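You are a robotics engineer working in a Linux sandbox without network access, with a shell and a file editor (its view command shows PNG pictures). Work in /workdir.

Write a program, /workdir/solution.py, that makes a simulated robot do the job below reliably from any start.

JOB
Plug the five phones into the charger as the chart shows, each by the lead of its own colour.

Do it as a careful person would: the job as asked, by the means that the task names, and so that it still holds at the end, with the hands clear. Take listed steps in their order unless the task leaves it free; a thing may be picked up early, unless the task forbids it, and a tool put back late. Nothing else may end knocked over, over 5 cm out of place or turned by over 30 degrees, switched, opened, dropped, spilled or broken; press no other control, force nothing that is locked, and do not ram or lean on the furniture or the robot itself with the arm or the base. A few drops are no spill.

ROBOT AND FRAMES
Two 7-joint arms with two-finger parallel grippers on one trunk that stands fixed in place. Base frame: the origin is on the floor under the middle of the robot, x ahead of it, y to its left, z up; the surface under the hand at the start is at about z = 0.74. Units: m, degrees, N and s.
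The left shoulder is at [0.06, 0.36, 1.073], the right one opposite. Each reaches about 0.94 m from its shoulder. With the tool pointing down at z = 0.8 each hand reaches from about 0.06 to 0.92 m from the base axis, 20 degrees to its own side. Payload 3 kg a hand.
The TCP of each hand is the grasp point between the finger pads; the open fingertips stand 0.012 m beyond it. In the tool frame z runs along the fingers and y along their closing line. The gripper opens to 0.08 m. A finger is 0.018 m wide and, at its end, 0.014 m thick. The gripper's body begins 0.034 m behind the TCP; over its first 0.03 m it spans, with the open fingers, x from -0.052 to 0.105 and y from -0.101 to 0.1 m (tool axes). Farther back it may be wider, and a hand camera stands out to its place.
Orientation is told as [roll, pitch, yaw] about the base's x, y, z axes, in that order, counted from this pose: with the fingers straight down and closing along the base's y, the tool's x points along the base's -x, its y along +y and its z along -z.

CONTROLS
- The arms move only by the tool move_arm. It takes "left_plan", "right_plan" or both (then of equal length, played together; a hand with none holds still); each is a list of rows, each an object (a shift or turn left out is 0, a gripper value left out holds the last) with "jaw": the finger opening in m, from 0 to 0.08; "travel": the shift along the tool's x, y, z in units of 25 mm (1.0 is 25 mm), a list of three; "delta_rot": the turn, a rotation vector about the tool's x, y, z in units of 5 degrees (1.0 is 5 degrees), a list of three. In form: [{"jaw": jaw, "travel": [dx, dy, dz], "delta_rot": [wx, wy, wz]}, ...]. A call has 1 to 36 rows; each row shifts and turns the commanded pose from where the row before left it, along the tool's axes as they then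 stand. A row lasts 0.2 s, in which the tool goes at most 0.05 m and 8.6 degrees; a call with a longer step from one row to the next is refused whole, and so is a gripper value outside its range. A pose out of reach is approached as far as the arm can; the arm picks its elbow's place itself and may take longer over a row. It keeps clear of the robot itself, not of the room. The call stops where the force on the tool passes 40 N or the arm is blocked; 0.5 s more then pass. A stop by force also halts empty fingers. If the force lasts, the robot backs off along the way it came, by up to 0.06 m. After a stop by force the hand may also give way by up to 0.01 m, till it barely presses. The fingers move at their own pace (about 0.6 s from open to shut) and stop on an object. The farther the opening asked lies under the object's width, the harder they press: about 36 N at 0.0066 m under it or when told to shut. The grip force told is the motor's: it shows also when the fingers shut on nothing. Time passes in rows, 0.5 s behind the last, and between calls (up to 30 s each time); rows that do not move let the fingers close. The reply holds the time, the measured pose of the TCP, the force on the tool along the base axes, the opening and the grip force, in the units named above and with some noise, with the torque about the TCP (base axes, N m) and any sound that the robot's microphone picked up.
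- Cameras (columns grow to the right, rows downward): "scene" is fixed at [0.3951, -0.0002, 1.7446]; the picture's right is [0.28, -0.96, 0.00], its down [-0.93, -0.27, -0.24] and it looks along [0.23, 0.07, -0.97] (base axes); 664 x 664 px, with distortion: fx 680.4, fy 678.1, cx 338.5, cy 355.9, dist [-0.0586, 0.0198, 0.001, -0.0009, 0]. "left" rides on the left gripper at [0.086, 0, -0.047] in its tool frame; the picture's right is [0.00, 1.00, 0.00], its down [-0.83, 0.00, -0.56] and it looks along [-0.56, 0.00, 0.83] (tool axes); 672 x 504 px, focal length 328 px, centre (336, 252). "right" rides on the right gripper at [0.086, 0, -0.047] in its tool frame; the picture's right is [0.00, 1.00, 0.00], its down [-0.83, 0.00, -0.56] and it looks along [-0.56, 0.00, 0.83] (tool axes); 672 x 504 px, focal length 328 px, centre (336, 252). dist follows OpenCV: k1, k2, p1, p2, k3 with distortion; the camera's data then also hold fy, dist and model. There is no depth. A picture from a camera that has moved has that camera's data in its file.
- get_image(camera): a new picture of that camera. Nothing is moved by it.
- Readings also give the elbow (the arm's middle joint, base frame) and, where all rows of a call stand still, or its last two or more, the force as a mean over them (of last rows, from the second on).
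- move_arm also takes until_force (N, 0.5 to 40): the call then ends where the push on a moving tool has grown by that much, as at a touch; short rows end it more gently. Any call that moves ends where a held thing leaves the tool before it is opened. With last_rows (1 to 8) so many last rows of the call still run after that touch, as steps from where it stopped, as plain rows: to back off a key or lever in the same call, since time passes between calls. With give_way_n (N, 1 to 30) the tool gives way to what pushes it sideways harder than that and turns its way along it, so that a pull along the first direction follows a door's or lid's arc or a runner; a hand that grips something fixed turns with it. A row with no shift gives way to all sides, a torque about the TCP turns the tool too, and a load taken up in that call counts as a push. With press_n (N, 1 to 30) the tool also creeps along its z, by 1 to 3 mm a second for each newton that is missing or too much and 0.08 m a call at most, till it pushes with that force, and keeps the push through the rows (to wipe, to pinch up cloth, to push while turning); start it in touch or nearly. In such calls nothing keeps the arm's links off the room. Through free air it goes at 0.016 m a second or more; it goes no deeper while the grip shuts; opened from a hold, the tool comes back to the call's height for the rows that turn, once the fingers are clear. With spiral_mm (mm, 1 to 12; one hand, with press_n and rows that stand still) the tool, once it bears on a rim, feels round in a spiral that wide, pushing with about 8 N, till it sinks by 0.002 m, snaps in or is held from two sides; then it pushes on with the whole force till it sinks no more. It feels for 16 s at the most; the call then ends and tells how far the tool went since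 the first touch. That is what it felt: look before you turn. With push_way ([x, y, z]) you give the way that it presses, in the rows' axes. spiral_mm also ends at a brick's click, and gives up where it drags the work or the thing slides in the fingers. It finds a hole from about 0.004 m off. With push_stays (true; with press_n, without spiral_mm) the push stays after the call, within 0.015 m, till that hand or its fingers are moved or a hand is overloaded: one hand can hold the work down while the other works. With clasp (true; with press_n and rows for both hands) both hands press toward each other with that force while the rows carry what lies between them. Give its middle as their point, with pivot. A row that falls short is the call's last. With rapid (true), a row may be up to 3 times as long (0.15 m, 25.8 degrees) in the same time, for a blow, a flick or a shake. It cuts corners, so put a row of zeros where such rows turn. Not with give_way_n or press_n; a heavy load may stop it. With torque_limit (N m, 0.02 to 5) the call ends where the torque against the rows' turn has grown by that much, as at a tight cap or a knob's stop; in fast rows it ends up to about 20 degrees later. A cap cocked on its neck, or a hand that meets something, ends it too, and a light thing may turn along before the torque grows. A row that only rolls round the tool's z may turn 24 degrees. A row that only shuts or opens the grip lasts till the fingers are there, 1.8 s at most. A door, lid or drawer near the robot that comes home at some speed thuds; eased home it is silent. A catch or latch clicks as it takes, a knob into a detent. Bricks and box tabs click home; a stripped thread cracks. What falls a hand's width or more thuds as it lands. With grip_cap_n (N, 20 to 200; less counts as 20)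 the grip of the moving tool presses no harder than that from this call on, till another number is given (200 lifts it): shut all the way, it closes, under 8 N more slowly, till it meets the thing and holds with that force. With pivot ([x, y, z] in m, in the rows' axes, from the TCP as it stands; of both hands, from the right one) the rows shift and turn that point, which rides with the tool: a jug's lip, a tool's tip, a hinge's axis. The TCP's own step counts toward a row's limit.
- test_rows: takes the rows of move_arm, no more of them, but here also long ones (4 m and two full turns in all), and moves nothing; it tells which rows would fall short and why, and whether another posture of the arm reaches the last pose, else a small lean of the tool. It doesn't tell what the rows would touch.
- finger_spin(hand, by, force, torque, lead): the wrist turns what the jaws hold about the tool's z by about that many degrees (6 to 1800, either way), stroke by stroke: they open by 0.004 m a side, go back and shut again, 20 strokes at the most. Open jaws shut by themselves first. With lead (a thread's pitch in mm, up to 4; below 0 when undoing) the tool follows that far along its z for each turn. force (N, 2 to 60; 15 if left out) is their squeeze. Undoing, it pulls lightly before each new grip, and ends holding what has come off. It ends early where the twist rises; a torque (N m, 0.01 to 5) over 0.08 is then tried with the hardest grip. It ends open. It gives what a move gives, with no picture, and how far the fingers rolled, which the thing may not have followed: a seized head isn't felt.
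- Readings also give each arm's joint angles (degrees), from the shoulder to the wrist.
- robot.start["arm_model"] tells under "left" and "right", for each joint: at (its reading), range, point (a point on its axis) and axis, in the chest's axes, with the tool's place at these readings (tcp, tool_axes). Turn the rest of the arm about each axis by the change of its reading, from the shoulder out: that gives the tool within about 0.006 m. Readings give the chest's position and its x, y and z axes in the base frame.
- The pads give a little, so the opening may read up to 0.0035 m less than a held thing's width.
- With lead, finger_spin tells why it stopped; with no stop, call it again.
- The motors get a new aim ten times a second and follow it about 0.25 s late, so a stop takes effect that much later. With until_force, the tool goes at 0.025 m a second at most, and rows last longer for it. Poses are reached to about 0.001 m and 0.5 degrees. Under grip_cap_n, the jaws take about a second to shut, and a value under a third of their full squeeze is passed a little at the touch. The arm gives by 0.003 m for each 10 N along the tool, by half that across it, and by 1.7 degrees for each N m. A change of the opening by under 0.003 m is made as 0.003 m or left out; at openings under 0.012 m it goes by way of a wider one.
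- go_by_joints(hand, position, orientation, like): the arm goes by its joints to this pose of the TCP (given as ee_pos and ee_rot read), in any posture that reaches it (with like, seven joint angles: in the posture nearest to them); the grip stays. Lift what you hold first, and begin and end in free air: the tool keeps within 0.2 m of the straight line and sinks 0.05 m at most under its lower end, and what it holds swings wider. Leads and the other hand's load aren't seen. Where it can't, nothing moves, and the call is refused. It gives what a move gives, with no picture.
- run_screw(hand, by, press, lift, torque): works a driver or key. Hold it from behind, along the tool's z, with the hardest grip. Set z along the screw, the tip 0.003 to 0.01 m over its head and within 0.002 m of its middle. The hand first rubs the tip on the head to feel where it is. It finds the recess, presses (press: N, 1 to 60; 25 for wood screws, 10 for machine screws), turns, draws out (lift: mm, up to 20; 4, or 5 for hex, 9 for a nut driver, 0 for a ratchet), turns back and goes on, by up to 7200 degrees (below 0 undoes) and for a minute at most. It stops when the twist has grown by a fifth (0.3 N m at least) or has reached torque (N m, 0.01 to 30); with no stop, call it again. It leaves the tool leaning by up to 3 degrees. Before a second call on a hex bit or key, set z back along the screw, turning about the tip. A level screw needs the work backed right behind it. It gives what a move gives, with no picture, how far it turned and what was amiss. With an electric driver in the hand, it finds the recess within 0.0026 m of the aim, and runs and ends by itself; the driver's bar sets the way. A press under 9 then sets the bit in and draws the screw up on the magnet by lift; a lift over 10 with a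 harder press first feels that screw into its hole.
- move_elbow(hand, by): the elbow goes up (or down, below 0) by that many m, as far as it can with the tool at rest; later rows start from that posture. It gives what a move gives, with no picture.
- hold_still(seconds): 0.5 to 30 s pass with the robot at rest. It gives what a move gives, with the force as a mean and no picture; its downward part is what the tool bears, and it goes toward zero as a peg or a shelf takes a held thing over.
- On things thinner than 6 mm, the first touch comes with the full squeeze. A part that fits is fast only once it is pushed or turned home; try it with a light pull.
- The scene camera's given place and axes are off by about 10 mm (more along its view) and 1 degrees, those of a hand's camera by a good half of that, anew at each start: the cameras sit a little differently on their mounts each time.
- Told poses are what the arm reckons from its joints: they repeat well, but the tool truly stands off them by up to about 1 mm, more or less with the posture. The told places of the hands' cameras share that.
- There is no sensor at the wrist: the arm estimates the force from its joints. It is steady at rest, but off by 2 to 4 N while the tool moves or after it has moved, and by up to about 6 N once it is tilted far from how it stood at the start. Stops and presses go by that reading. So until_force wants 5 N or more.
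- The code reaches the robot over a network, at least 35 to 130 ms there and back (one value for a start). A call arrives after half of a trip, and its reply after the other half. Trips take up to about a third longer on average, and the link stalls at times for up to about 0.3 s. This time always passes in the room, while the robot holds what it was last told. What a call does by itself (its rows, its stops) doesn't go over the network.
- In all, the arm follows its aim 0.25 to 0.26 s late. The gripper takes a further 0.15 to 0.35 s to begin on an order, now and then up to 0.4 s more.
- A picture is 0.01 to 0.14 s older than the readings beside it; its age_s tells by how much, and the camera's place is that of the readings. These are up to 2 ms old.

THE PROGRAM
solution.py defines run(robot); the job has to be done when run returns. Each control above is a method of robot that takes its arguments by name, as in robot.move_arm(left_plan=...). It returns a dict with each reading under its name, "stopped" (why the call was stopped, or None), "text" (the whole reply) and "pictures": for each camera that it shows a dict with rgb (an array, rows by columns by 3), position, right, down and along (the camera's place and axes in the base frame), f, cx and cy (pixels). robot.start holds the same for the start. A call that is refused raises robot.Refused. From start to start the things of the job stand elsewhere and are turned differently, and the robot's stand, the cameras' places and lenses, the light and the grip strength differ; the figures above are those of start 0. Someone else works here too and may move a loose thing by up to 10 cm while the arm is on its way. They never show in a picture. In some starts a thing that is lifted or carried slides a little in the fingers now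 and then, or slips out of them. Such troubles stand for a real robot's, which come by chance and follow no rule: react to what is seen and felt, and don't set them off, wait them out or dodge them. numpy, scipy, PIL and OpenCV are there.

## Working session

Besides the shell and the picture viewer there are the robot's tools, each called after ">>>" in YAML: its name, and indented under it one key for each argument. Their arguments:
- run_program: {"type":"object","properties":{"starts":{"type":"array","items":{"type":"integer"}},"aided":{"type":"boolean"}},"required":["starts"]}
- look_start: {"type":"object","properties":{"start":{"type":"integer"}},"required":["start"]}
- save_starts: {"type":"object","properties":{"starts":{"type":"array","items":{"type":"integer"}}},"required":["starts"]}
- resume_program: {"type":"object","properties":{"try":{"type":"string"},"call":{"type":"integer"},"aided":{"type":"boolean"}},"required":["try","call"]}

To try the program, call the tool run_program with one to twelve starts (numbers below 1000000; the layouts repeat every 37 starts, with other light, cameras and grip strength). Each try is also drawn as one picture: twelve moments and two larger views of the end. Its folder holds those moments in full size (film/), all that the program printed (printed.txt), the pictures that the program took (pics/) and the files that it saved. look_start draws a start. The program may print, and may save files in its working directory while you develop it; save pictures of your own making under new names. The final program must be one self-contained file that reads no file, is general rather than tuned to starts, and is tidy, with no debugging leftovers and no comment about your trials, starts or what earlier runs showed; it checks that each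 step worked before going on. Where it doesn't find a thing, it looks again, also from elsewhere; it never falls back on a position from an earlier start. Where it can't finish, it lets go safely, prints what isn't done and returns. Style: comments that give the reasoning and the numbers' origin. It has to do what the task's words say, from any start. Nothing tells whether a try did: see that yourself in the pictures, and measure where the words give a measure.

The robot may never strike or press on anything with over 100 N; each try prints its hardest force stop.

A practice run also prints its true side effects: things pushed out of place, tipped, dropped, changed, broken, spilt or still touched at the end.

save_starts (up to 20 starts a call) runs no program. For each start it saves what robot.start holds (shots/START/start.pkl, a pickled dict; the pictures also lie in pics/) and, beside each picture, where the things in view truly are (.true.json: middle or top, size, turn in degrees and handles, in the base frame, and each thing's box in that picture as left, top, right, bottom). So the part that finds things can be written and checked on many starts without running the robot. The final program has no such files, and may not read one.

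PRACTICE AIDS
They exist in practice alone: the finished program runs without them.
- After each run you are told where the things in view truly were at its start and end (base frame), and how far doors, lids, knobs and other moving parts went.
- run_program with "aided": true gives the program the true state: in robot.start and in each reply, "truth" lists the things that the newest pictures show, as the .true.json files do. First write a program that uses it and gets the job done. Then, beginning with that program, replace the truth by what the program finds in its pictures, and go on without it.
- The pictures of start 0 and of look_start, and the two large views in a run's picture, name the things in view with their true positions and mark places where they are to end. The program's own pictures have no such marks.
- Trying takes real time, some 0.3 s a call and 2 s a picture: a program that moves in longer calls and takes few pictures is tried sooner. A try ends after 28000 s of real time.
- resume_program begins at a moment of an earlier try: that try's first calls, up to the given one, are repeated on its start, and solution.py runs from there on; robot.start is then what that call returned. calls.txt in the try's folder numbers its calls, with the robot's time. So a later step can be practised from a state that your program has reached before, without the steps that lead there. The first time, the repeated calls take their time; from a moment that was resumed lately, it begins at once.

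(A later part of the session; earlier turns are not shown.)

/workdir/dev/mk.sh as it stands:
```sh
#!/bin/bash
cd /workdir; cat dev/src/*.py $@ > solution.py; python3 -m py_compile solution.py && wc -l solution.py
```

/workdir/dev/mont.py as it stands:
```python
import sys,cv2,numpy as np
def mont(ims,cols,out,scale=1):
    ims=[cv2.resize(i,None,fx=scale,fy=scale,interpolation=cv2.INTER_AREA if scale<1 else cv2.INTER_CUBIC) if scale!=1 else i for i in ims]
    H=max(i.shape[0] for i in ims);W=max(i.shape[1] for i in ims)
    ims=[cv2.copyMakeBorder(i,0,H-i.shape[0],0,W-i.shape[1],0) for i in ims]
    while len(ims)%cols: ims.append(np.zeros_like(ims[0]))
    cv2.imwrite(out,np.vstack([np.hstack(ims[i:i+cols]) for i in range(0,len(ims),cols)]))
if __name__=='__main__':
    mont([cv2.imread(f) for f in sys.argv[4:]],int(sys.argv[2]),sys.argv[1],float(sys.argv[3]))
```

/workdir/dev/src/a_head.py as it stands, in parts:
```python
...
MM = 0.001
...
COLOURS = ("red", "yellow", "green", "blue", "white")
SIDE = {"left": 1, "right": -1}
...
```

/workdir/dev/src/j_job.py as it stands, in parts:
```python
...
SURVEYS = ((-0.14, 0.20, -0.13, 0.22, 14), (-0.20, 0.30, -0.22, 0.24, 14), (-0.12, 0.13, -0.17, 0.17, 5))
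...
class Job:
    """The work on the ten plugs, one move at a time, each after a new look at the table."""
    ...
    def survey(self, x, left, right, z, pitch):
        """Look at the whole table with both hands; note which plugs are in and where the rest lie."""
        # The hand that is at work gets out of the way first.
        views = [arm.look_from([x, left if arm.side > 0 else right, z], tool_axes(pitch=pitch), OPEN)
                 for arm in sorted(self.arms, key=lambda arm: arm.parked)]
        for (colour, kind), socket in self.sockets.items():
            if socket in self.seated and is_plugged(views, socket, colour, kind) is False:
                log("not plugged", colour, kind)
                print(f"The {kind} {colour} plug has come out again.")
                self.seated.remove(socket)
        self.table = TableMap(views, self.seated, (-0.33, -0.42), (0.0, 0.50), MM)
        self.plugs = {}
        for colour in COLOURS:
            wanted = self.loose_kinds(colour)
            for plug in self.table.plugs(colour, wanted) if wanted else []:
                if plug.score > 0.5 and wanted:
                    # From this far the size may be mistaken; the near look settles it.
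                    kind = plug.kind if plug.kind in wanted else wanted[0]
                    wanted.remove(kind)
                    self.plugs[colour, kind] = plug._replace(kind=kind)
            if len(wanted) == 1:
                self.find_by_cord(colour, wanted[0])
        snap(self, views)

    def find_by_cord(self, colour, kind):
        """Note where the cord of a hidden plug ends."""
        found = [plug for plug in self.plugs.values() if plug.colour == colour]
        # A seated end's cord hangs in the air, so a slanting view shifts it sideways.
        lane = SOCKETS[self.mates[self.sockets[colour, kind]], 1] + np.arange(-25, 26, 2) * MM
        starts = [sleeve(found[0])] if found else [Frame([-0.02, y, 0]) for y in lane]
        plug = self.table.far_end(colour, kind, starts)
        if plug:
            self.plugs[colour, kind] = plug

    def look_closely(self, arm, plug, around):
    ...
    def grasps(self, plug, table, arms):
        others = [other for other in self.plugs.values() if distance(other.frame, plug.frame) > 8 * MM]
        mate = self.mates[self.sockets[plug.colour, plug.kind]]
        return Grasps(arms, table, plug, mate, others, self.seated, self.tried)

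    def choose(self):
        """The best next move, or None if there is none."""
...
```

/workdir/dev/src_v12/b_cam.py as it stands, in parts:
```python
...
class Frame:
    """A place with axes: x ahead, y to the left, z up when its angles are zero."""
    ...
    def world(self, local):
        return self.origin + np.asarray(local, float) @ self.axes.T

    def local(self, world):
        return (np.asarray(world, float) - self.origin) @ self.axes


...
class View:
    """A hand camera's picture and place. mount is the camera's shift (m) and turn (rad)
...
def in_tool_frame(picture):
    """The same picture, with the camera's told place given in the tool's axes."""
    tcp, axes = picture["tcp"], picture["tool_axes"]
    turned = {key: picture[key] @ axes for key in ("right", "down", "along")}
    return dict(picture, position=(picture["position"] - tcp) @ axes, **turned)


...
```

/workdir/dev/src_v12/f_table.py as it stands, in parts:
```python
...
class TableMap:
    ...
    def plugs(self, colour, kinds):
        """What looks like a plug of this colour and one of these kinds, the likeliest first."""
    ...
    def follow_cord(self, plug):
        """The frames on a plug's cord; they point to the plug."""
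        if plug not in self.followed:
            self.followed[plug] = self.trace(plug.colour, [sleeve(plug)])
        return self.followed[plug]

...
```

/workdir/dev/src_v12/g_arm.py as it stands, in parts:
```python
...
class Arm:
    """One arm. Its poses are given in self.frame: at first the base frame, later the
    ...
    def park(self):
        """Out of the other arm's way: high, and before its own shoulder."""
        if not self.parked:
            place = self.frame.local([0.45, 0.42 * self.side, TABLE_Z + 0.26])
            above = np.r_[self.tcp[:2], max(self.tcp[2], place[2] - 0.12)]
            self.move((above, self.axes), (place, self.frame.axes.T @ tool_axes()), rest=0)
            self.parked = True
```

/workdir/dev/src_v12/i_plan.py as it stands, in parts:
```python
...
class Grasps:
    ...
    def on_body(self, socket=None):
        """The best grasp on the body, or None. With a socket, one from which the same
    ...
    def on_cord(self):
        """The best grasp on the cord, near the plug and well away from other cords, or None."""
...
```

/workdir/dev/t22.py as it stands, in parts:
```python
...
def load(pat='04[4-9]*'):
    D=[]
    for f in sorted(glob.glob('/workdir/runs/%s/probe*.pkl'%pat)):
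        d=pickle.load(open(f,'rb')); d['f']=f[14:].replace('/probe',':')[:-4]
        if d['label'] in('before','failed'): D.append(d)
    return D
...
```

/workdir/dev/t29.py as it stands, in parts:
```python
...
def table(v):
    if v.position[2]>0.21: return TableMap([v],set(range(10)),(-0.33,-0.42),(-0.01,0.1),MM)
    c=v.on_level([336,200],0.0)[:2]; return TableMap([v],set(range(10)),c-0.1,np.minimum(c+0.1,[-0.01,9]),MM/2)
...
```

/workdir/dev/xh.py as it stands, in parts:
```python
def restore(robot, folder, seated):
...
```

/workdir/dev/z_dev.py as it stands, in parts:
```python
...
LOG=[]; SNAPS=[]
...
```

View /workdir/v/a.png

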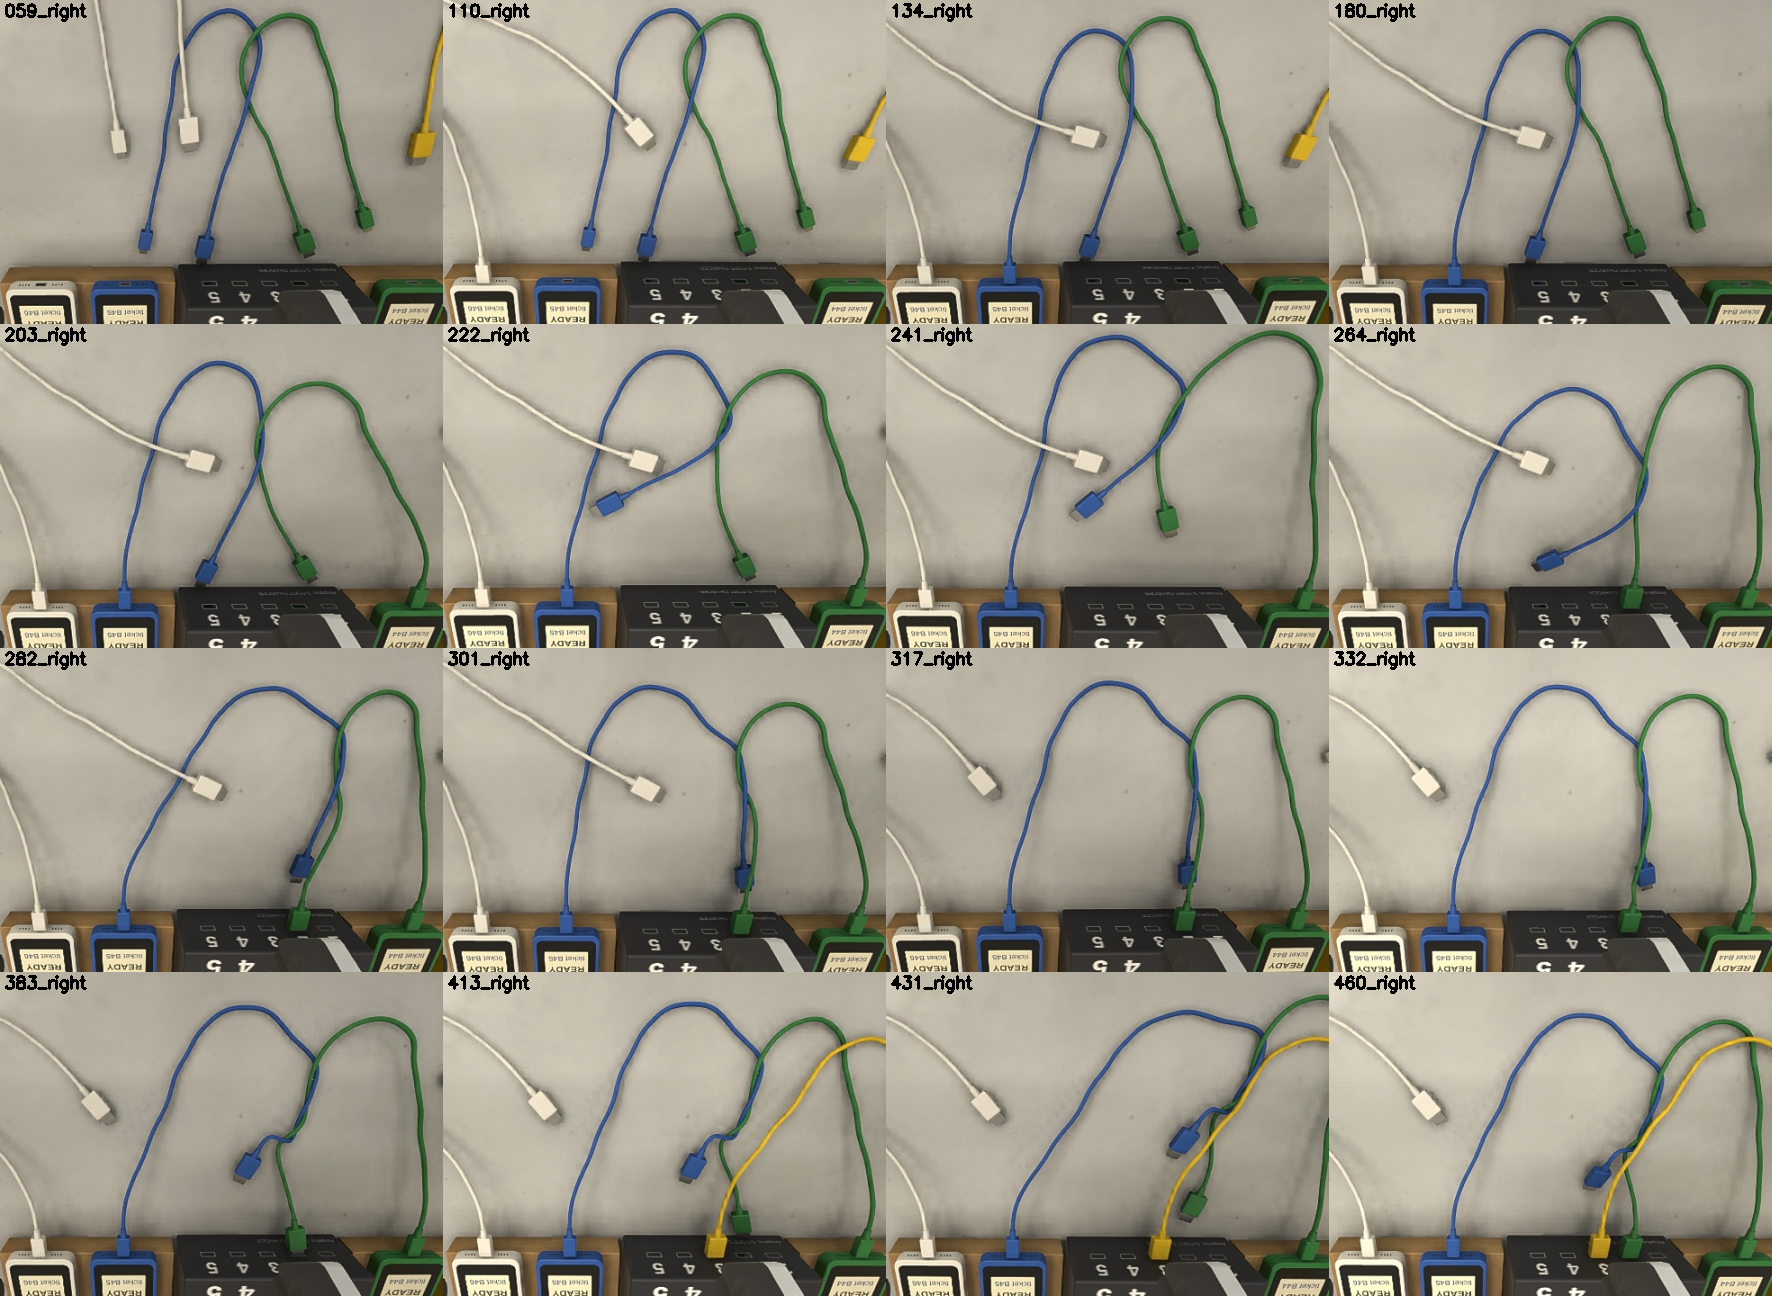

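View /workdir/v/b.png

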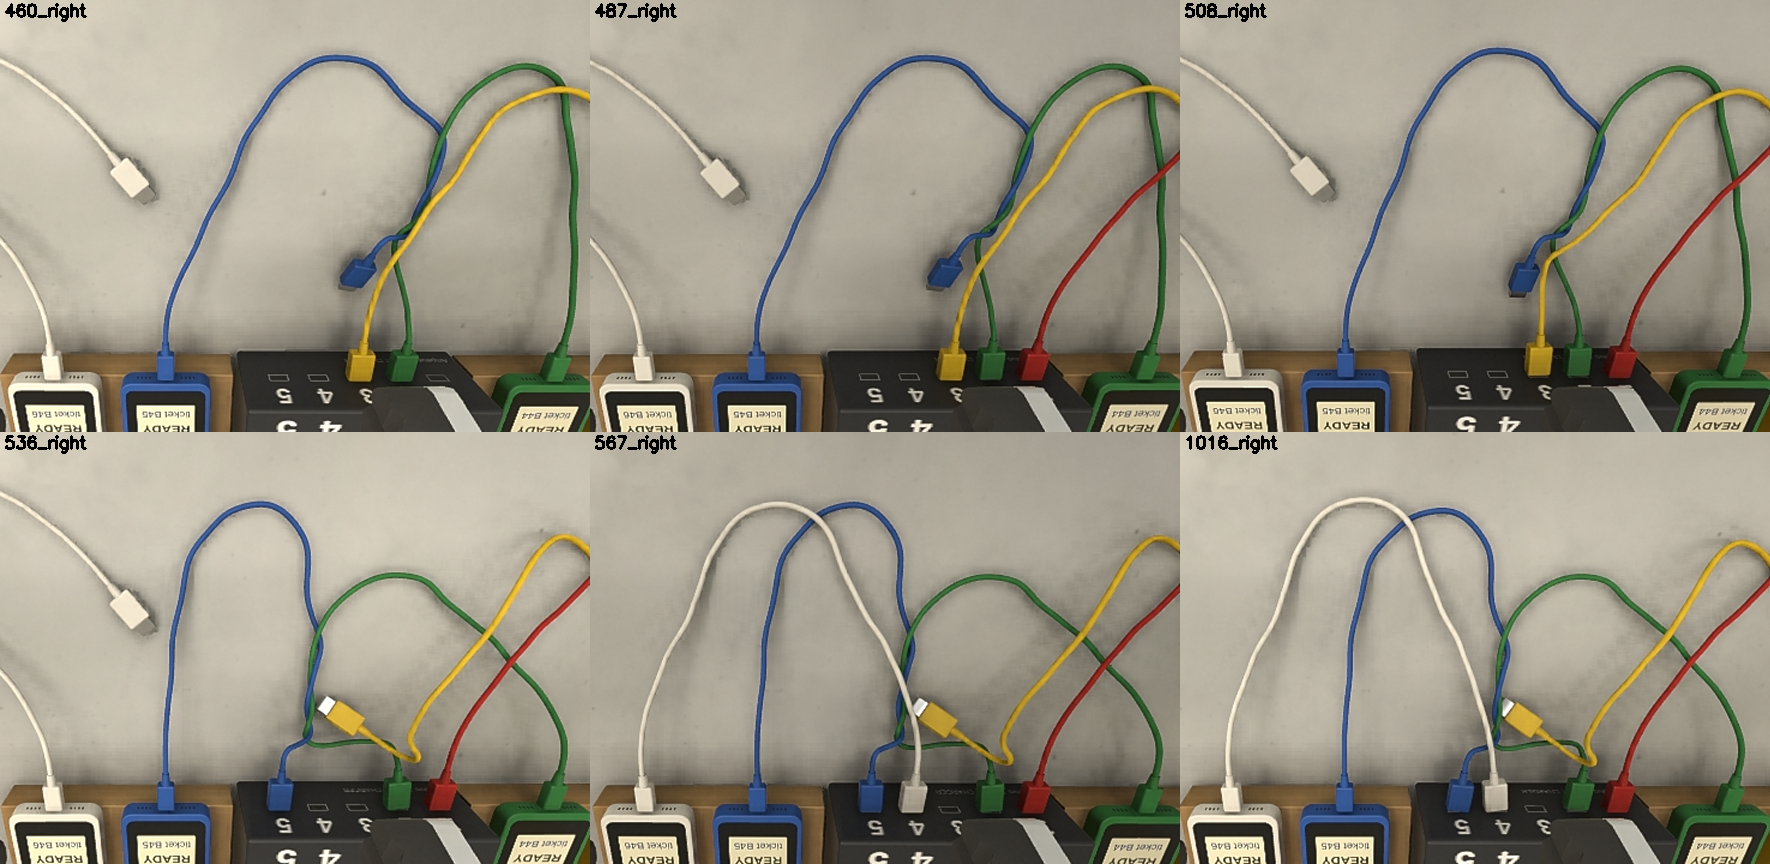

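```bash
cd /workdir && cat > dev/x40.py <<'E'

def work(self):
    self.survey(*SURVEYS[0])
Job.work=work
E
dev/mk.sh dev/z_dev.py dev/x40.py; cat dev/x32.py dev/x26.py dev/x25.py; grep -n "" runs/077_start267/calls.txt | awk 'NR>=470 && NR<=530' | tr '\n' ' ' | cut -c1-2500; cat runs/077_start267/pics/567_right.json
```

```text
1769 solution.py

FOLDERS={'072_start1086':[747,840,1120],'059_start245':[0]}
def T(arm,job):
    t=[t for t in arm.robot.get_image(camera=arm.hand).get('truth',[]) if t['name']=='%s %s plug'%(job.cur.colour,job.cur.kind)]
    if not t: return None
    t=t[0]; return 'tilt %s yaw %s ft %s rel %s'%(t['tilt']-90,t['yaw']+90,np.round(1e3*(np.array(t['foot_top_z'])-0.74)),((arm.frame.local(t['centre'])-arm.tcp)/MM).round(1).tolist())
_look,_push=Job.look_closely,Job.push_home
def look_closely(self,arm,plug,around):
    r=_look(self,arm,plug,around); self.cur=r[0]; log('  table',T(arm,self)); return r
def push_home(self,plug,g,taken):
    log('  before',T(g.arm,self)); r=_push(self,plug,g,taken); log('  after',T(g.arm,self)); return r
Job.look_closely,Job.push_home=look_closely,push_home
def run(robot):
    job=setup(robot)
    for _ in range(NMOVES):
        job.survey(*SURVEYS[0]); m=job.choose() if len(job.seated)<10 else None
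        if not m: break
        job.handle(*m)
    print('\n'.join(LOG))
NMOVES=3
import glob
def setup(robot):
    t=robot.start['clock']
    d='/workdir/runs/'+min(FOLDERS,key=lambda f:min(abs(t-x) for x in FOLDERS[f])); print(d,t)
    L=[l for l in open(d+'/log.txt') if l.startswith('== survey') and int(l.split()[-1])<t+8]
    return restore(robot,d.split('/')[-1],eval(''.join(L[-1].split()[3:-2])))
def tilt_now(job,arm):
    t=[t for t in arm.robot.get_image(camera=arm.hand).get('truth',[]) if t['name']=='%s %s plug'%(job.cur.colour,job.cur.kind)]
    return t and (t[0]['tilt'],((arm.frame.local(t[0]['centre'])-arm.tcp)/MM).round().tolist())
470:470 849.7 s move_arm 471:471 849.8 s get_image 472:472 851.3 s move_arm 473:473 852.2 s move_arm 474:474 853.1 s move_arm 475:475 855.1 s move_arm 476:476 856.2 s move_arm 477:477 861.5 s move_arm 478:478 863.6 s move_arm 479:479 865.4 s move_arm 480:480 866.5 s move_arm 481:481 868.5 s move_arm 482:482 868.5 s get_image 483:483 870.9 s move_arm 484:484 870.9 s get_image 485:485 874.9 s move_arm 486:486 877.8 s move_arm 487:487 881.3 s move_arm 488:488 882.7 s move_arm 489:489 884.0 s move_arm 490:490 885.8 s move_arm 491:491 888.1 s move_arm 492:492 888.1 s get_image 493:493 890.3 s move_arm 494:494 892.7 s move_arm 495:495 894.6 s move_arm 496:496 896.0 s move_arm 497:497 897.5 s move_arm 498:498 900.2 s move_arm 499:499 901.8 s move_arm 500:500 902.7 s move_arm 501:501 903.7 s move_arm 502:502 905.6 s move_arm 503:503 905.6 s get_image 504:504 907.7 s move_arm 505:505 912.4 s move_arm 506:506 914.1 s move_arm 507:507 915.8 s move_arm 508:508 916.8 s move_arm 509:509 919.3 s move_arm 510:510 919.4 s get_image 511:511 922.3 s move_arm 512:512 922.3 s get_image 513:513 924.9 s move_arm 514:514 925.0 s get_image 515:515 926.5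 s move_arm 516:516 926.6 s get_image 517:517 929.8 s move_arm 518:518 929.8 s get_image 519:519 931.3 s move_arm 520:520 931.4 s get_image 521:521 935.6 s move_arm 522:522 937.9 s move_arm 523:523 941.5 s move_arm 524:524 943.9 s move_arm 525:525 945.4 s move_arm 526:526 947.1 s move_arm 527:527 949.1 s move_arm 528:528 949.1 s get_image 529:529 952.0 s move_arm 530:530 952.0 s get_image 
{"position": [0.5724, -0.0863, 1.0246], "right": [-0.0035, 1.0, -0.0063], "down": [0.9386, 0.0054, 0.345], "along": [0.345, -0.0047, -0.9385], "f": 327.5, "cx": 336.0, "cy": 252.0, "age_s": 0.021}
```

>>> run_program:
  starts: [267,269]
  aided: true

```text
start 267: the program ran to its end; ended at 82 s after 50 calls; force stops 0; side effects: none; picture: runs/078_start267/film.png
truly, at the start (base frame, m): red charging lead middle [0.526, 0.362, 0.742]; red small plug middle [0.659, 0.388, 0.744], turned -92.0 degrees; red large plug middle [0.656, 0.324, 0.744], turned -92.0 degrees; yellow charging lead middle [0.518, 0.197, 0.742]; yellow small plug middle [0.645, 0.243, 0.744], turned -84.0 degrees; yellow large plug middle [0.653, 0.18, 0.744], turned -84.0 degrees; green charging lead middle [0.626, 0.062, 0.743]; green small plug middle [0.73, 0.148, 0.744], turned -64.0 degrees; green large plug middle [0.758, 0.091, 0.744], turned -64.0 degrees; blue charging lead middle [0.63, -0.027, 0.743]; blue small plug middle [0.755, -0.081, 0.744], turned -100.0 degrees; blue large plug middle [0.765, -0.017, 0.744], turned -98.0 degrees; white charging lead middle [0.512, -0.09, 0.743]; white small plug middle [0.647, -0.105, 0.744], turned -83.0 degrees; white large plug middle [0.638, -0.04, 0.745], turned -82.0 degrees; phone body middle [0.577, -0.468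, 0.748], turned -90.0 degrees
truly, at the end (base frame, m): red charging lead middle [0.526, 0.362, 0.742]; red small plug middle [0.659, 0.388, 0.744], turned -92.0 degrees; red large plug middle [0.656, 0.324, 0.744], turned -92.0 degrees; yellow charging lead middle [0.518, 0.197, 0.742]; yellow small plug middle [0.645, 0.243, 0.744], turned -84.0 degrees; yellow large plug middle [0.653, 0.18, 0.744], turned -84.0 degrees; green charging lead middle [0.626, 0.062, 0.743]; green small plug middle [0.73, 0.148, 0.744], turned -64.0 degrees; green large plug middle [0.758, 0.091, 0.744], turned -64.0 degrees; blue charging lead middle [0.63, -0.027, 0.743]; blue small plug middle [0.755, -0.081, 0.744], turned -100.0 degrees; blue large plug middle [0.765, -0.017, 0.744], turned -98.0 degrees; white charging lead middle [0.512, -0.09, 0.743]; white small plug middle [0.647, -0.105, 0.744], turned -83.0 degrees; white large plug middle [0.638, -0.04, 0.745], turned -82.0 degrees; phone body middle [0.577, -0.468, 0.748], turned -90.0 degrees
All five phones are plugged in as the chart shows.
MB 312 moves 0 {0: 0, 1: 0, 2: 0, 3: 0, 4: 0, 5: 0, 6: 0, 7: 0, 8: 0, 9: 0}

start 269: the program ran to its end; ended at 84 s after 50 calls; force stops 0; side effects: none; picture: runs/078_start269/film.png
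truly, at the start (base frame, m): red charging lead middle [0.526, 0.146, 0.742]; red small plug middle [0.649, 0.204, 0.744], turned -78.0 degrees; red large plug middle [0.662, 0.141, 0.744], turned -78.0 degrees; yellow charging lead middle [0.446, -0.045, 0.742]; yellow small plug middle [0.581, -0.037, 0.744], turned -100.0 degrees; yellow large plug middle [0.57, -0.1, 0.744], turned -100.0 degrees; green charging lead middle [0.491, -0.146, 0.742]; green small plug middle [0.628, -0.107, 0.744], turned -83.0 degrees; green large plug middle [0.617, -0.166, 0.744], turned -88.0 degrees; blue charging lead middle [0.558, -0.193, 0.745]; blue small plug middle [0.626, -0.089, 0.75], turned -26.0 degrees; blue large plug middle [0.693, -0.186, 0.744], turned -88.0 degrees; white charging lead middle [0.585, -0.292, 0.743]; white small plug middle [0.678, -0.391, 0.744], turned -123.0 degrees; white large plug middle [0.713, -0.337, 0.744], turned -121.0 degrees; boxed battery middle [0.649, 0.36, 0.748], turned -90.0 degrees
truly, at the end (base frame, m): red charging lead middle [0.526, 0.146, 0.742]; red small plug middle [0.649, 0.204, 0.744], turned -78.0 degrees; red large plug middle [0.662, 0.141, 0.744], turned -78.0 degrees; yellow charging lead middle [0.446, -0.045, 0.742]; yellow small plug middle [0.581, -0.037, 0.744], turned -100.0 degrees; yellow large plug middle [0.57, -0.1, 0.744], turned -100.0 degrees; green charging lead middle [0.491, -0.146, 0.742]; green small plug middle [0.628, -0.107, 0.744], turned -83.0 degrees; green large plug middle [0.617, -0.166, 0.744], turned -88.0 degrees; blue charging lead middle [0.558, -0.193, 0.745]; blue small plug middle [0.626, -0.089, 0.75], turned -26.0 degrees; blue large plug middle [0.693, -0.186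, 0.744], turned -88.0 degrees; white charging lead middle [0.585, -0.292, 0.743]; white small plug middle [0.678, -0.391, 0.744], turned -123.0 degrees; white large plug middle [0.713, -0.337, 0.744], turned -121.0 degrees; brown box right side middle [0.593, 0.482, 0.741], turned to 0.0 degrees (shut 90.0, open 0.0)
truly, parts that move: brown box right side turns from 90 (shut) to 0 (open) degrees: 0 at the start, 0 to 0 on the way, 0 at the end
All five phones are plugged in as the chart shows.
MB 312 moves 0 {0: 0, 1: 0, 2: 0, 3: 0, 4: 0, 5: 0, 6: 0, 7: 0, 8: 0, 9: 0}
```

```bash
cd /workdir && cat > dev/off.py <<'E'
# offline replay of surveys from stored pictures
import glob,pickle,json,sys,os,types,cv2,numpy as np
src=''.join(open(f).read() for f in sorted(glob.glob('/workdir/dev/'+os.environ.get('SRC','src')+'/*.py')))
exec(src)
def log(*a): print('   ',*[np.round(x,3) if isinstance(x,(float,np.ndarray)) else x for x in a])
def snap(*a): pass
S0=pickle.load(open('/workdir/shots/0/start.pkl','rb'))
class Off:
    def __init__(s,folder,cal=None):
        s.d='/workdir/runs/'+folder; st=s.st=pickle.load(open('/workdir/runs/%s/state.pkl'%(cal or folder),'rb'))
        s.arms=[Arm(types.SimpleNamespace(start=S0),h) for h in SIDE]
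        for a in s.arms: a.mount=st['mounts'][a.hand]; a.frame=Frame(*st['frames'][a.hand])
        s.tool=in_tool_frame(st['last'][0])
    def view(s,name,gap=0.08):
        arm=s.arms['right' in name]; j=json.load(open(f'{s.d}/pics/{name}.json'))
        p=dict(j,rgb=cv2.imread(f'{s.d}/pics/{name}.png')[...,::-1].copy(),position=arm.frame.local(j['position']),**{k:np.array(j[k])@arm.frame.axes for k in('right','down','along')})
        C=np.column_stack([p[k] for k in('right','down','along')]); T=np.column_stack([s.tool[k] for k in('right','down','along')])
        p['tool_axes']=C@T.T; p['tcp']=p['position']-p['tool_axes']@s.tool['position']; p['gap']=gap
        return View(p,arm.mount)
    def job(s,names,seated):
        job=Job(s.arms,s.st['sockets']); job.seated=set(seated)
        for n in names:
            a=s.arms['right' in n]; a.look_from=(lambda v:(lambda *a,**k:v))(s.view(n))
        job.survey(*SURVEYS[0]); return job
def pl(p): return '%s %s (%d,%d) yaw %d s%.2f'%(p.colour,p.kind,*(p.frame.origin[:2]/MM),p.frame.yaw,p.score)
def gr(g): return g and '%s (%d,%d) yaw %d p%d w%d cost %.2f'%(g.arm.hand,*(g.frame.origin[:2]/MM),g.frame.yaw,g.pitch,g.width/MM,g.cost)
def draw(M,plugs,lines=(),marks=(),k=2):
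    pal=np.array([[0,0,255],[0,220,255],[0,200,0],[255,80,0],[255,255,255]])
    im=np.clip(sum((M.cords[c]+M.bodies[c])[...,None]*pal[i]*0.5 for i,c in enumerate(COLOURS))+M.seen[...,None]*40,0,255).astype(np.uint8)[::-1,::-1]
    k=k*M.cell/MM; im=cv2.resize(im,None,fx=k,fy=k); u=M.cell/k
    px=lambda p:(int(im.shape[1]-(p[1]-M.low[1])/u),int(im.shape[0]-(p[0]-M.low[0])/u))
    for p in plugs:
        cv2.arrowedLine(im,px(p.frame.origin),px(p.frame.world([0.025,0,0])),(255,0,255),2)
        for f in M.follow_cord(p): cv2.circle(im,px(f.origin),2,(255,0,255),-1)
    for l in lines:
        for f in l: cv2.circle(im,px(f.origin),2,(255,255,0),-1)
    for f in marks:
        cv2.polylines(im,[np.int32([px(f.world([x,y,0])) for x,y in((-.009,-.022),(.009,-.022),(.009,.022),(-.009,.022))])],True,(0,128,255),1)
    return im
E
cat > dev/t40.py <<'E'
exec(open('/workdir/dev/off.py').read())
o=Off('077_start267','078_start267')
allS=set(range(10)); ims=[]
for names,seated in [(('536_right','538_left'),allS-{2,3}),(('565_left','567_right'),allS-{2}),(('569_left','571_right'),allS-{2}),(('574_left','576_right'),allS-{2})]:
    job=o.job(names,seated); print(names)
    for p in job.plugs.values():
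        G=job.grasps(p,job.table,job.arms); print('  ',pl(p),len(job.table.follow_cord(p)),'body',gr(G.on_body()),'cord',gr(G.on_cord()))
    m=job.choose(); print('  move',m and (pl(m.plug),gr(m.grasp),m.due))
    ims.append(draw(job.table,job.plugs.values(),k=1.5)[:,300:1100])
from mont import mont
mont(ims,2,'/workdir/v/a.png')
E
cd dev && python3 t40.py; cd ..; python3 dev/mont.py v/b.png 2 1.2 runs/077_start267/pics/584_left.png runs/077_start267/pics/973_right.png
```

```text
('536_right', '538_left')
   yellow large (-59,-6) yaw -123 s0.84 3 body None cord None
   white large (-146,-169) yaw 39 s0.86 75 body right (-148,-171) yaw 39 p-10 w17 cost 0.00 cord right (-166,-186) yaw 39 p0 w4 cost 0.51
  move ('white large (-146,-169) yaw 39 s0.86', 'left (-153,-175) yaw 39 p-10 w17 cost 0.10', True)
('565_left', '567_right')
   yellow large (-59,-6) yaw -124 s0.84 3 body None cord None
  move None
('569_left', '571_right')
   yellow large (-58,-4) yaw -124 s0.74 3 body None cord None
  move None
('574_left', '576_right')
   yellow large (-59,-16) yaw -147 s0.71 5 body right (-64,-18) yaw 32 p-18 w17 cost 3.98 cord None
  move ('yellow large (-59,-16) yaw -147 s0.71', 'right (-64,-18) yaw 32 p-18 w17 cost 3.98', True)
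```

View /workdir/v/a.png

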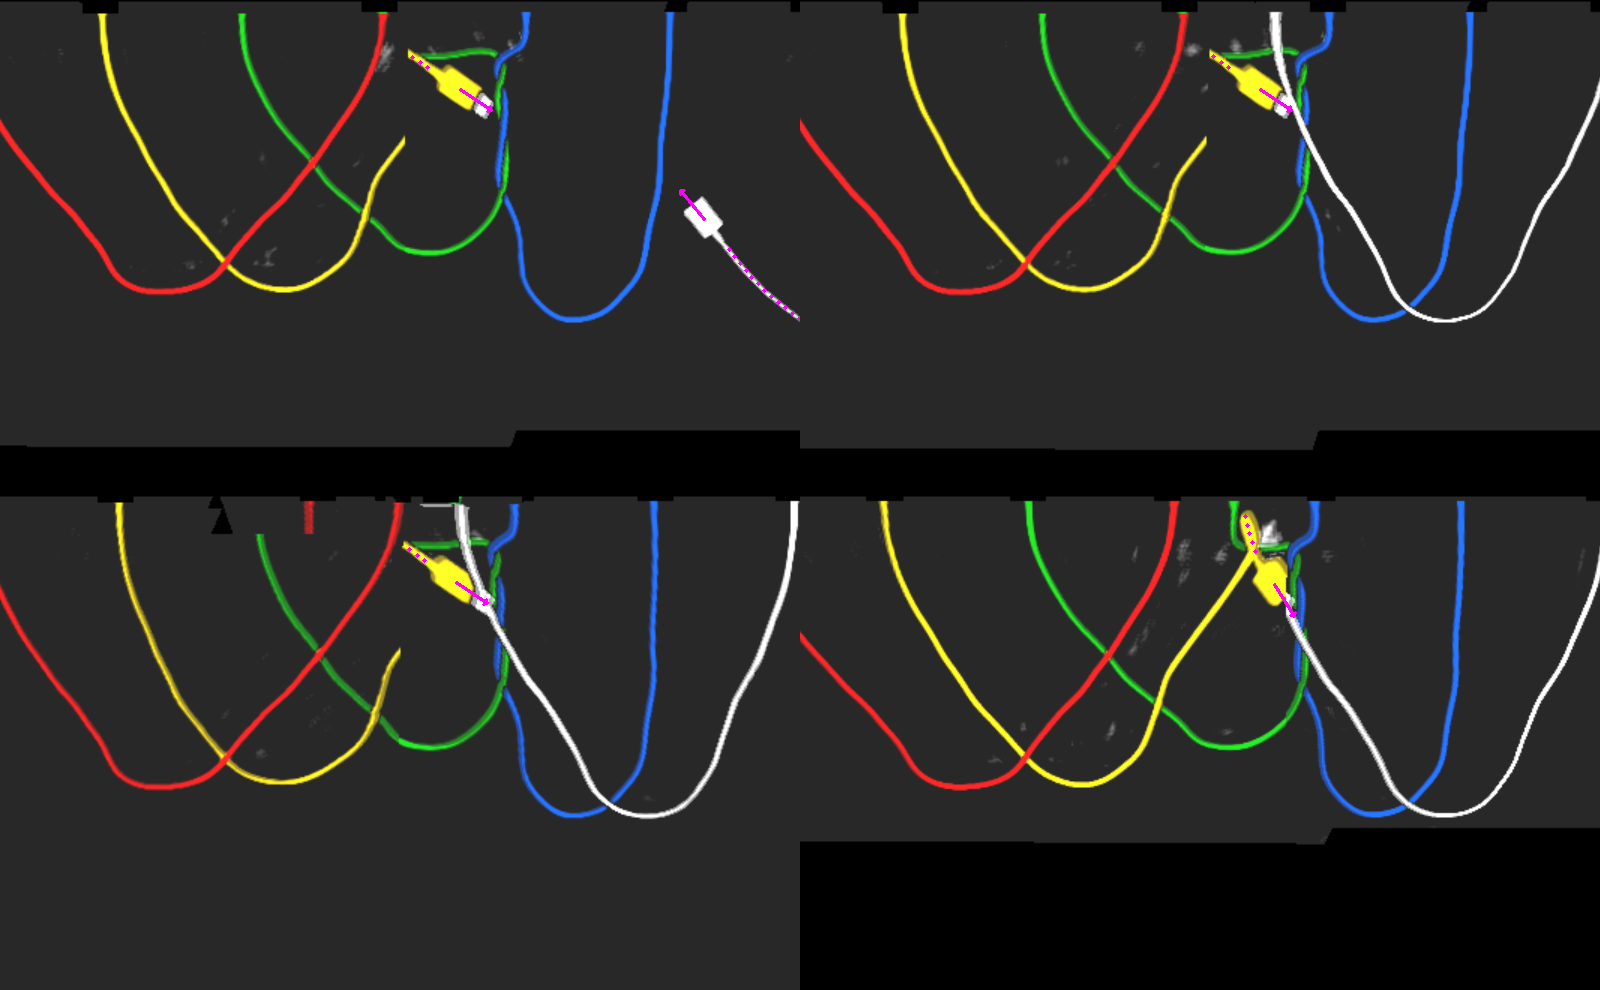

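View /workdir/v/b.png

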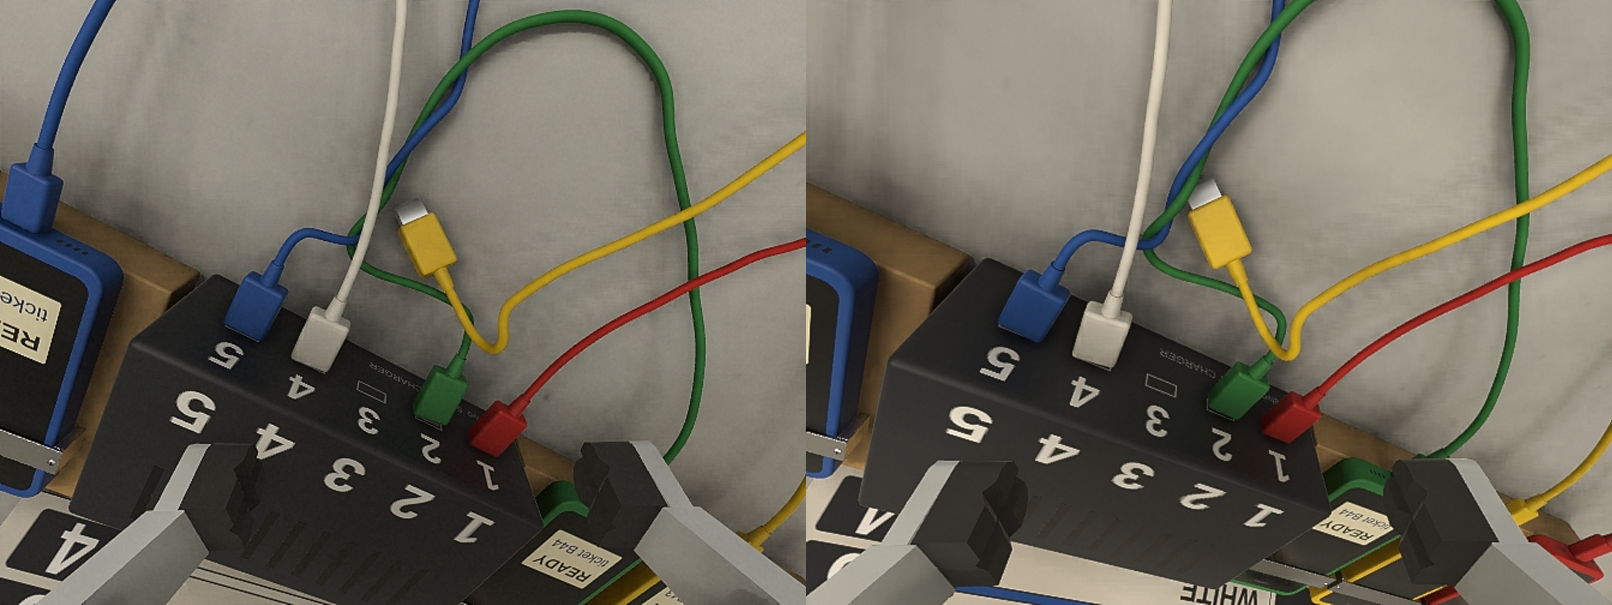

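```bash
cd /workdir && python3 - <<'E'
p='dev/src/j_job.py'; s=open(p).read()
s=s.replace('''            if len(wanted) == 1:
                self.find_by_cord(colour, wanted[0])
        snap(self, views)

    def find_by_cord(self, colour, kind):
        """Note where the cord of a hidden plug ends."""
        found = [plug for plug in self.plugs.values() if plug.colour == colour]
''','''            if len(wanted) == 1:
                self.find_by_cord(colour, wanted[0])
        # A plug that lies in a tangle, with no grasp under 3 moves' cost, is drawn out by its cord.
        for key, plug in list(self.plugs.items()):
            grasp = self.grasps(plug, self.table, self.arms).to_move
            if not grasp or grasp.cost > 3:
                log("no grasp", key)
                self.find_by_cord(*key)
        snap(self, views)

    def find_by_cord(self, colour, kind):
        """Note for this plug where its cord ends, as it is followed from the lead's other end."""
        found = [plug for plug in self.plugs.values() if plug.colour == colour and plug.kind != kind]
''')
open(p,'w').write(s)
E
cd dev; time python3 t40.py
```

```text
    no grasp ('yellow', 'large')
('536_right', '538_left')
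   yellow large (-93,29) yaw -30 s0.00 58 body None cord left (-114,44) yaw -42 p0 w4 cost 0.56
   white large (-146,-169) yaw 39 s0.86 75 body right (-148,-171) yaw 39 p-10 w17 cost 0.00 cord right (-166,-186) yaw 39 p0 w4 cost 0.51
  move ('white large (-146,-169) yaw 39 s0.86', 'left (-153,-175) yaw 39 p-10 w17 cost 0.10', True)
    no grasp ('yellow', 'large')
('565_left', '567_right')
   yellow large (-93,29) yaw -30 s0.00 58 body None cord left (-115,43) yaw -42 p0 w4 cost 0.57
  move ('yellow large (-93,29) yaw -30 s0.00', 'left (-115,43) yaw -42 p0 w4 cost 0.57', True)
    no grasp ('yellow', 'large')
('569_left', '571_right')
   yellow large (-106,34) yaw -30 s0.00 56 body None cord left (-163,57) yaw -36 p0 w4 cost 0.84
  move ('yellow large (-106,34) yaw -30 s0.00', 'left (-163,57) yaw -36 p0 w4 cost 0.84', True)
    no grasp ('yellow', 'large')
('574_left', '576_right')
   yellow large (-11,0) yaw 30 s0.00 75 body None cord left (-82,27) yaw -36 p0 w4 cost 0.87
  move ('yellow large (-11,0) yaw 30 s0.00', 'left (-82,27) yaw -36 p0 w4 cost 0.87', True)
real	0m5.985s
user	0m5.985s
sys	0m0.297s
```

```bash
cd /workdir && cat > dev/x41.py <<'E'

def run(robot):
    job=restore(robot,CAL,SEATED)
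    try: job.work()
    except Unfinished as e: print('UNFINISHED',e)
    for a in job.arms: a.park()
    print('\n'.join(LOG))
CAL='078_start267'; SEATED=set(range(10))-{2}
E
dev/mk.sh dev/z_dev.py dev/xh.py dev/x41.py
```

```text
1817 solution.py
```

>>> resume_program:
  try: "077_start267"
  call: 512
  aided: true

```text
start 267: the program ran to its end; ended at 1880 s after 507 calls; force stops 1, the hardest at 40 N; side effects: none; picture: runs/079_start267/film.png
truly, at the start (base frame, m): red charging lead middle [0.526, 0.362, 0.742]; red small plug middle [0.659, 0.388, 0.744], turned -92.0 degrees; red large plug middle [0.656, 0.324, 0.744], turned -92.0 degrees; yellow charging lead middle [0.518, 0.197, 0.742]; yellow small plug middle [0.645, 0.243, 0.744], turned -84.0 degrees; yellow large plug middle [0.653, 0.18, 0.744], turned -84.0 degrees; green charging lead middle [0.626, 0.062, 0.743]; green small plug middle [0.73, 0.148, 0.744], turned -64.0 degrees; green large plug middle [0.758, 0.091, 0.744], turned -64.0 degrees; blue charging lead middle [0.63, -0.027, 0.743]; blue small plug middle [0.755, -0.081, 0.744], turned -100.0 degrees; blue large plug middle [0.765, -0.017, 0.744], turned -98.0 degrees; white charging lead middle [0.512, -0.09, 0.743]; white small plug middle [0.647, -0.105, 0.744], turned -83.0 degrees; white large plug middle [0.638, -0.04, 0.745], turned -82.0 degrees; phone body middle [0.577, -0.468, 0.748], turned -90.0 degrees
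truly, at the end (base frame, m): red charging lead middle [0.661, 0.236, 0.755]; red small plug middle [0.776, 0.357, 0.774], turned -90.0 degrees; red large plug middle [0.776, 0.105, 0.773], turned -94.0 degrees; yellow charging lead middle [0.639, 0.223, 0.756]; yellow small plug middle [0.776, 0.273, 0.774], turned -90.0 degrees; yellow large plug middle [0.658, 0.137, 0.749], turned -31.0 degrees; green charging lead middle [0.684, 0.078, 0.753]; green small plug middle [0.776, 0.189, 0.774], turned -89.0 degrees; green large plug middle [0.774, 0.074, 0.774], turned -89.0 degrees; blue charging lead middle [0.658, -0.041, 0.752]; blue small plug middle [0.776, -0.101, 0.774], turned -90.0 degrees; blue large plug middle [0.776, -0.015, 0.774], turned -94.0 degrees; white charging lead middle [0.652, -0.091, 0.757]; white small plug middle [0.776, -0.185, 0.774], turned -90.0 degrees; white large plug middle [0.775, 0.012, 0.774], turned -81.0 degrees; phone body middle [0.577, -0.468, 0.748], turned -90.0 degrees
21.31 0.54 pitch 15
  near large [-0.101  0.141] 34.62 0.49 pitch 15
  near large [-0.124  0.128] -163.4 0.39 pitch 15
  near large [-0.132  0.109] -126.5 0.65 pitch 5
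  grasp False [-0.13   0.112] 10.0 -10 4.4 0.017 2.0
  down [0.42 0.32 1.4 ] None
  gap 0.0081
no grasp ('yellow', 'large')
== survey 18 [0, 1, 3, 4, 5, 6, 7, 8, 9] t 1629
yellow large [-0.093  0.139] 30.0 left True 0.004 1.03
  near large [-0.129  0.106] -114.35 0.59 pitch 15
  near large [-0.132  0.126] -18.31 0.53 pitch 15
  near large [-0.131  0.108] -121.15 0.68 pitch 5
  near large [-0.129  0.125] -20.35 0.42 pitch 5
  grasp False [-0.205  0.145] -42.0 0 0.4 0.004 1.07
  down [0.08 0.41 0.68] None
  gap 0.0
== survey 19 [0, 1, 3, 4, 5, 6, 7, 8, 9] t 1655
yellow large [-0.129  0.106] -115.7 left True 0.017 2.35
  spread 0.0215
  near large [-0.134  0.109] -125.35 0.55 pitch 15
  near large [-0.103  0.14 ] 40.12 0.48 pitch 15
  near large [-0.13  0.12] 77.1 0.48 pitch 15
  near large [-0.129  0.105] -119.25 0.65 pitch 5
  grasp False [-0.131  0.101] 0.0 -10 4.4 0.017 2.35
  down [0.06 0.63 0.3 ] None
  gap 0.0081
== survey 20 [0, 1, 3, 4, 5, 6, 7, 8, 9] t 1697
yellow large [-0.125  0.103] -117.0 left True 0.017 2.97
  spread 0.0218
  near large [-0.125  0.102] -113.75 0.59 pitch 15
  near large [-0.126  0.118] 78.9 0.5 pitch 15
  near large [-0.1    0.138] 42.0 0.48 pitch 15
  near large [-0.125  0.103] -116.75 0.65 pitch 5
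  grasp False [-0.124  0.105] 0.0 -10 4.4 0.017 2.96
  down [ 0.34 -0.04  1.7 ] None
  gap 0.0081
== survey 21 [0, 1, 3, 4, 5, 6, 7, 8, 9] t 1738
yellow large [-0.122  0.097] -117.3 left True 0.017 1.8
  spread 0.0218
  near large [-0.122  0.098] -114.86 0.62 pitch 15
  grasp False [-0.124  0.093] 0.0 -10 4.4 0.017 1.83
  down [ 0.23  0.05 -0.7 ] None
  gap 0.0089
== survey 22 [0, 1, 3, 4, 5, 6, 7, 8, 9] t 1778
yellow large [-0.12   0.097] -116.62 left True 0.017 1.46
  spread 0.0218
  near large [-0.12   0.097] -113.38 0.62 pitch 15
  grasp False [-0.122  0.093] 0.0 -10 4.4 0.017 2.73
  down [-0.166 -0.58   0.303] None
  gap 0.0089
== survey 23 [0, 1, 3, 4, 5, 6, 7, 8, 9] t 1819
yellow large [-0.118  0.096] -115.0 left True 0.017 1.81
  spread 0.0218
  near large [-0.119  0.096] -112.25 0.62 pitch 15
  grasp False [-0.118  0.099] 0.0 -10 4.4 0.017 2.79
  down [-0.04 -0.34  1.3 ] None
  gap 0.0081
== survey 24 [0, 1, 3, 4, 5, 6, 7, 8, 9] t 1860
== survey 25 [0, 1, 3, 4, 5, 6, 7, 8, 9] t 1866
no grasp ('yellow', 'large')
== survey 26 [0, 1, 3, 4, 5, 6, 7, 8, 9] t 1871
```

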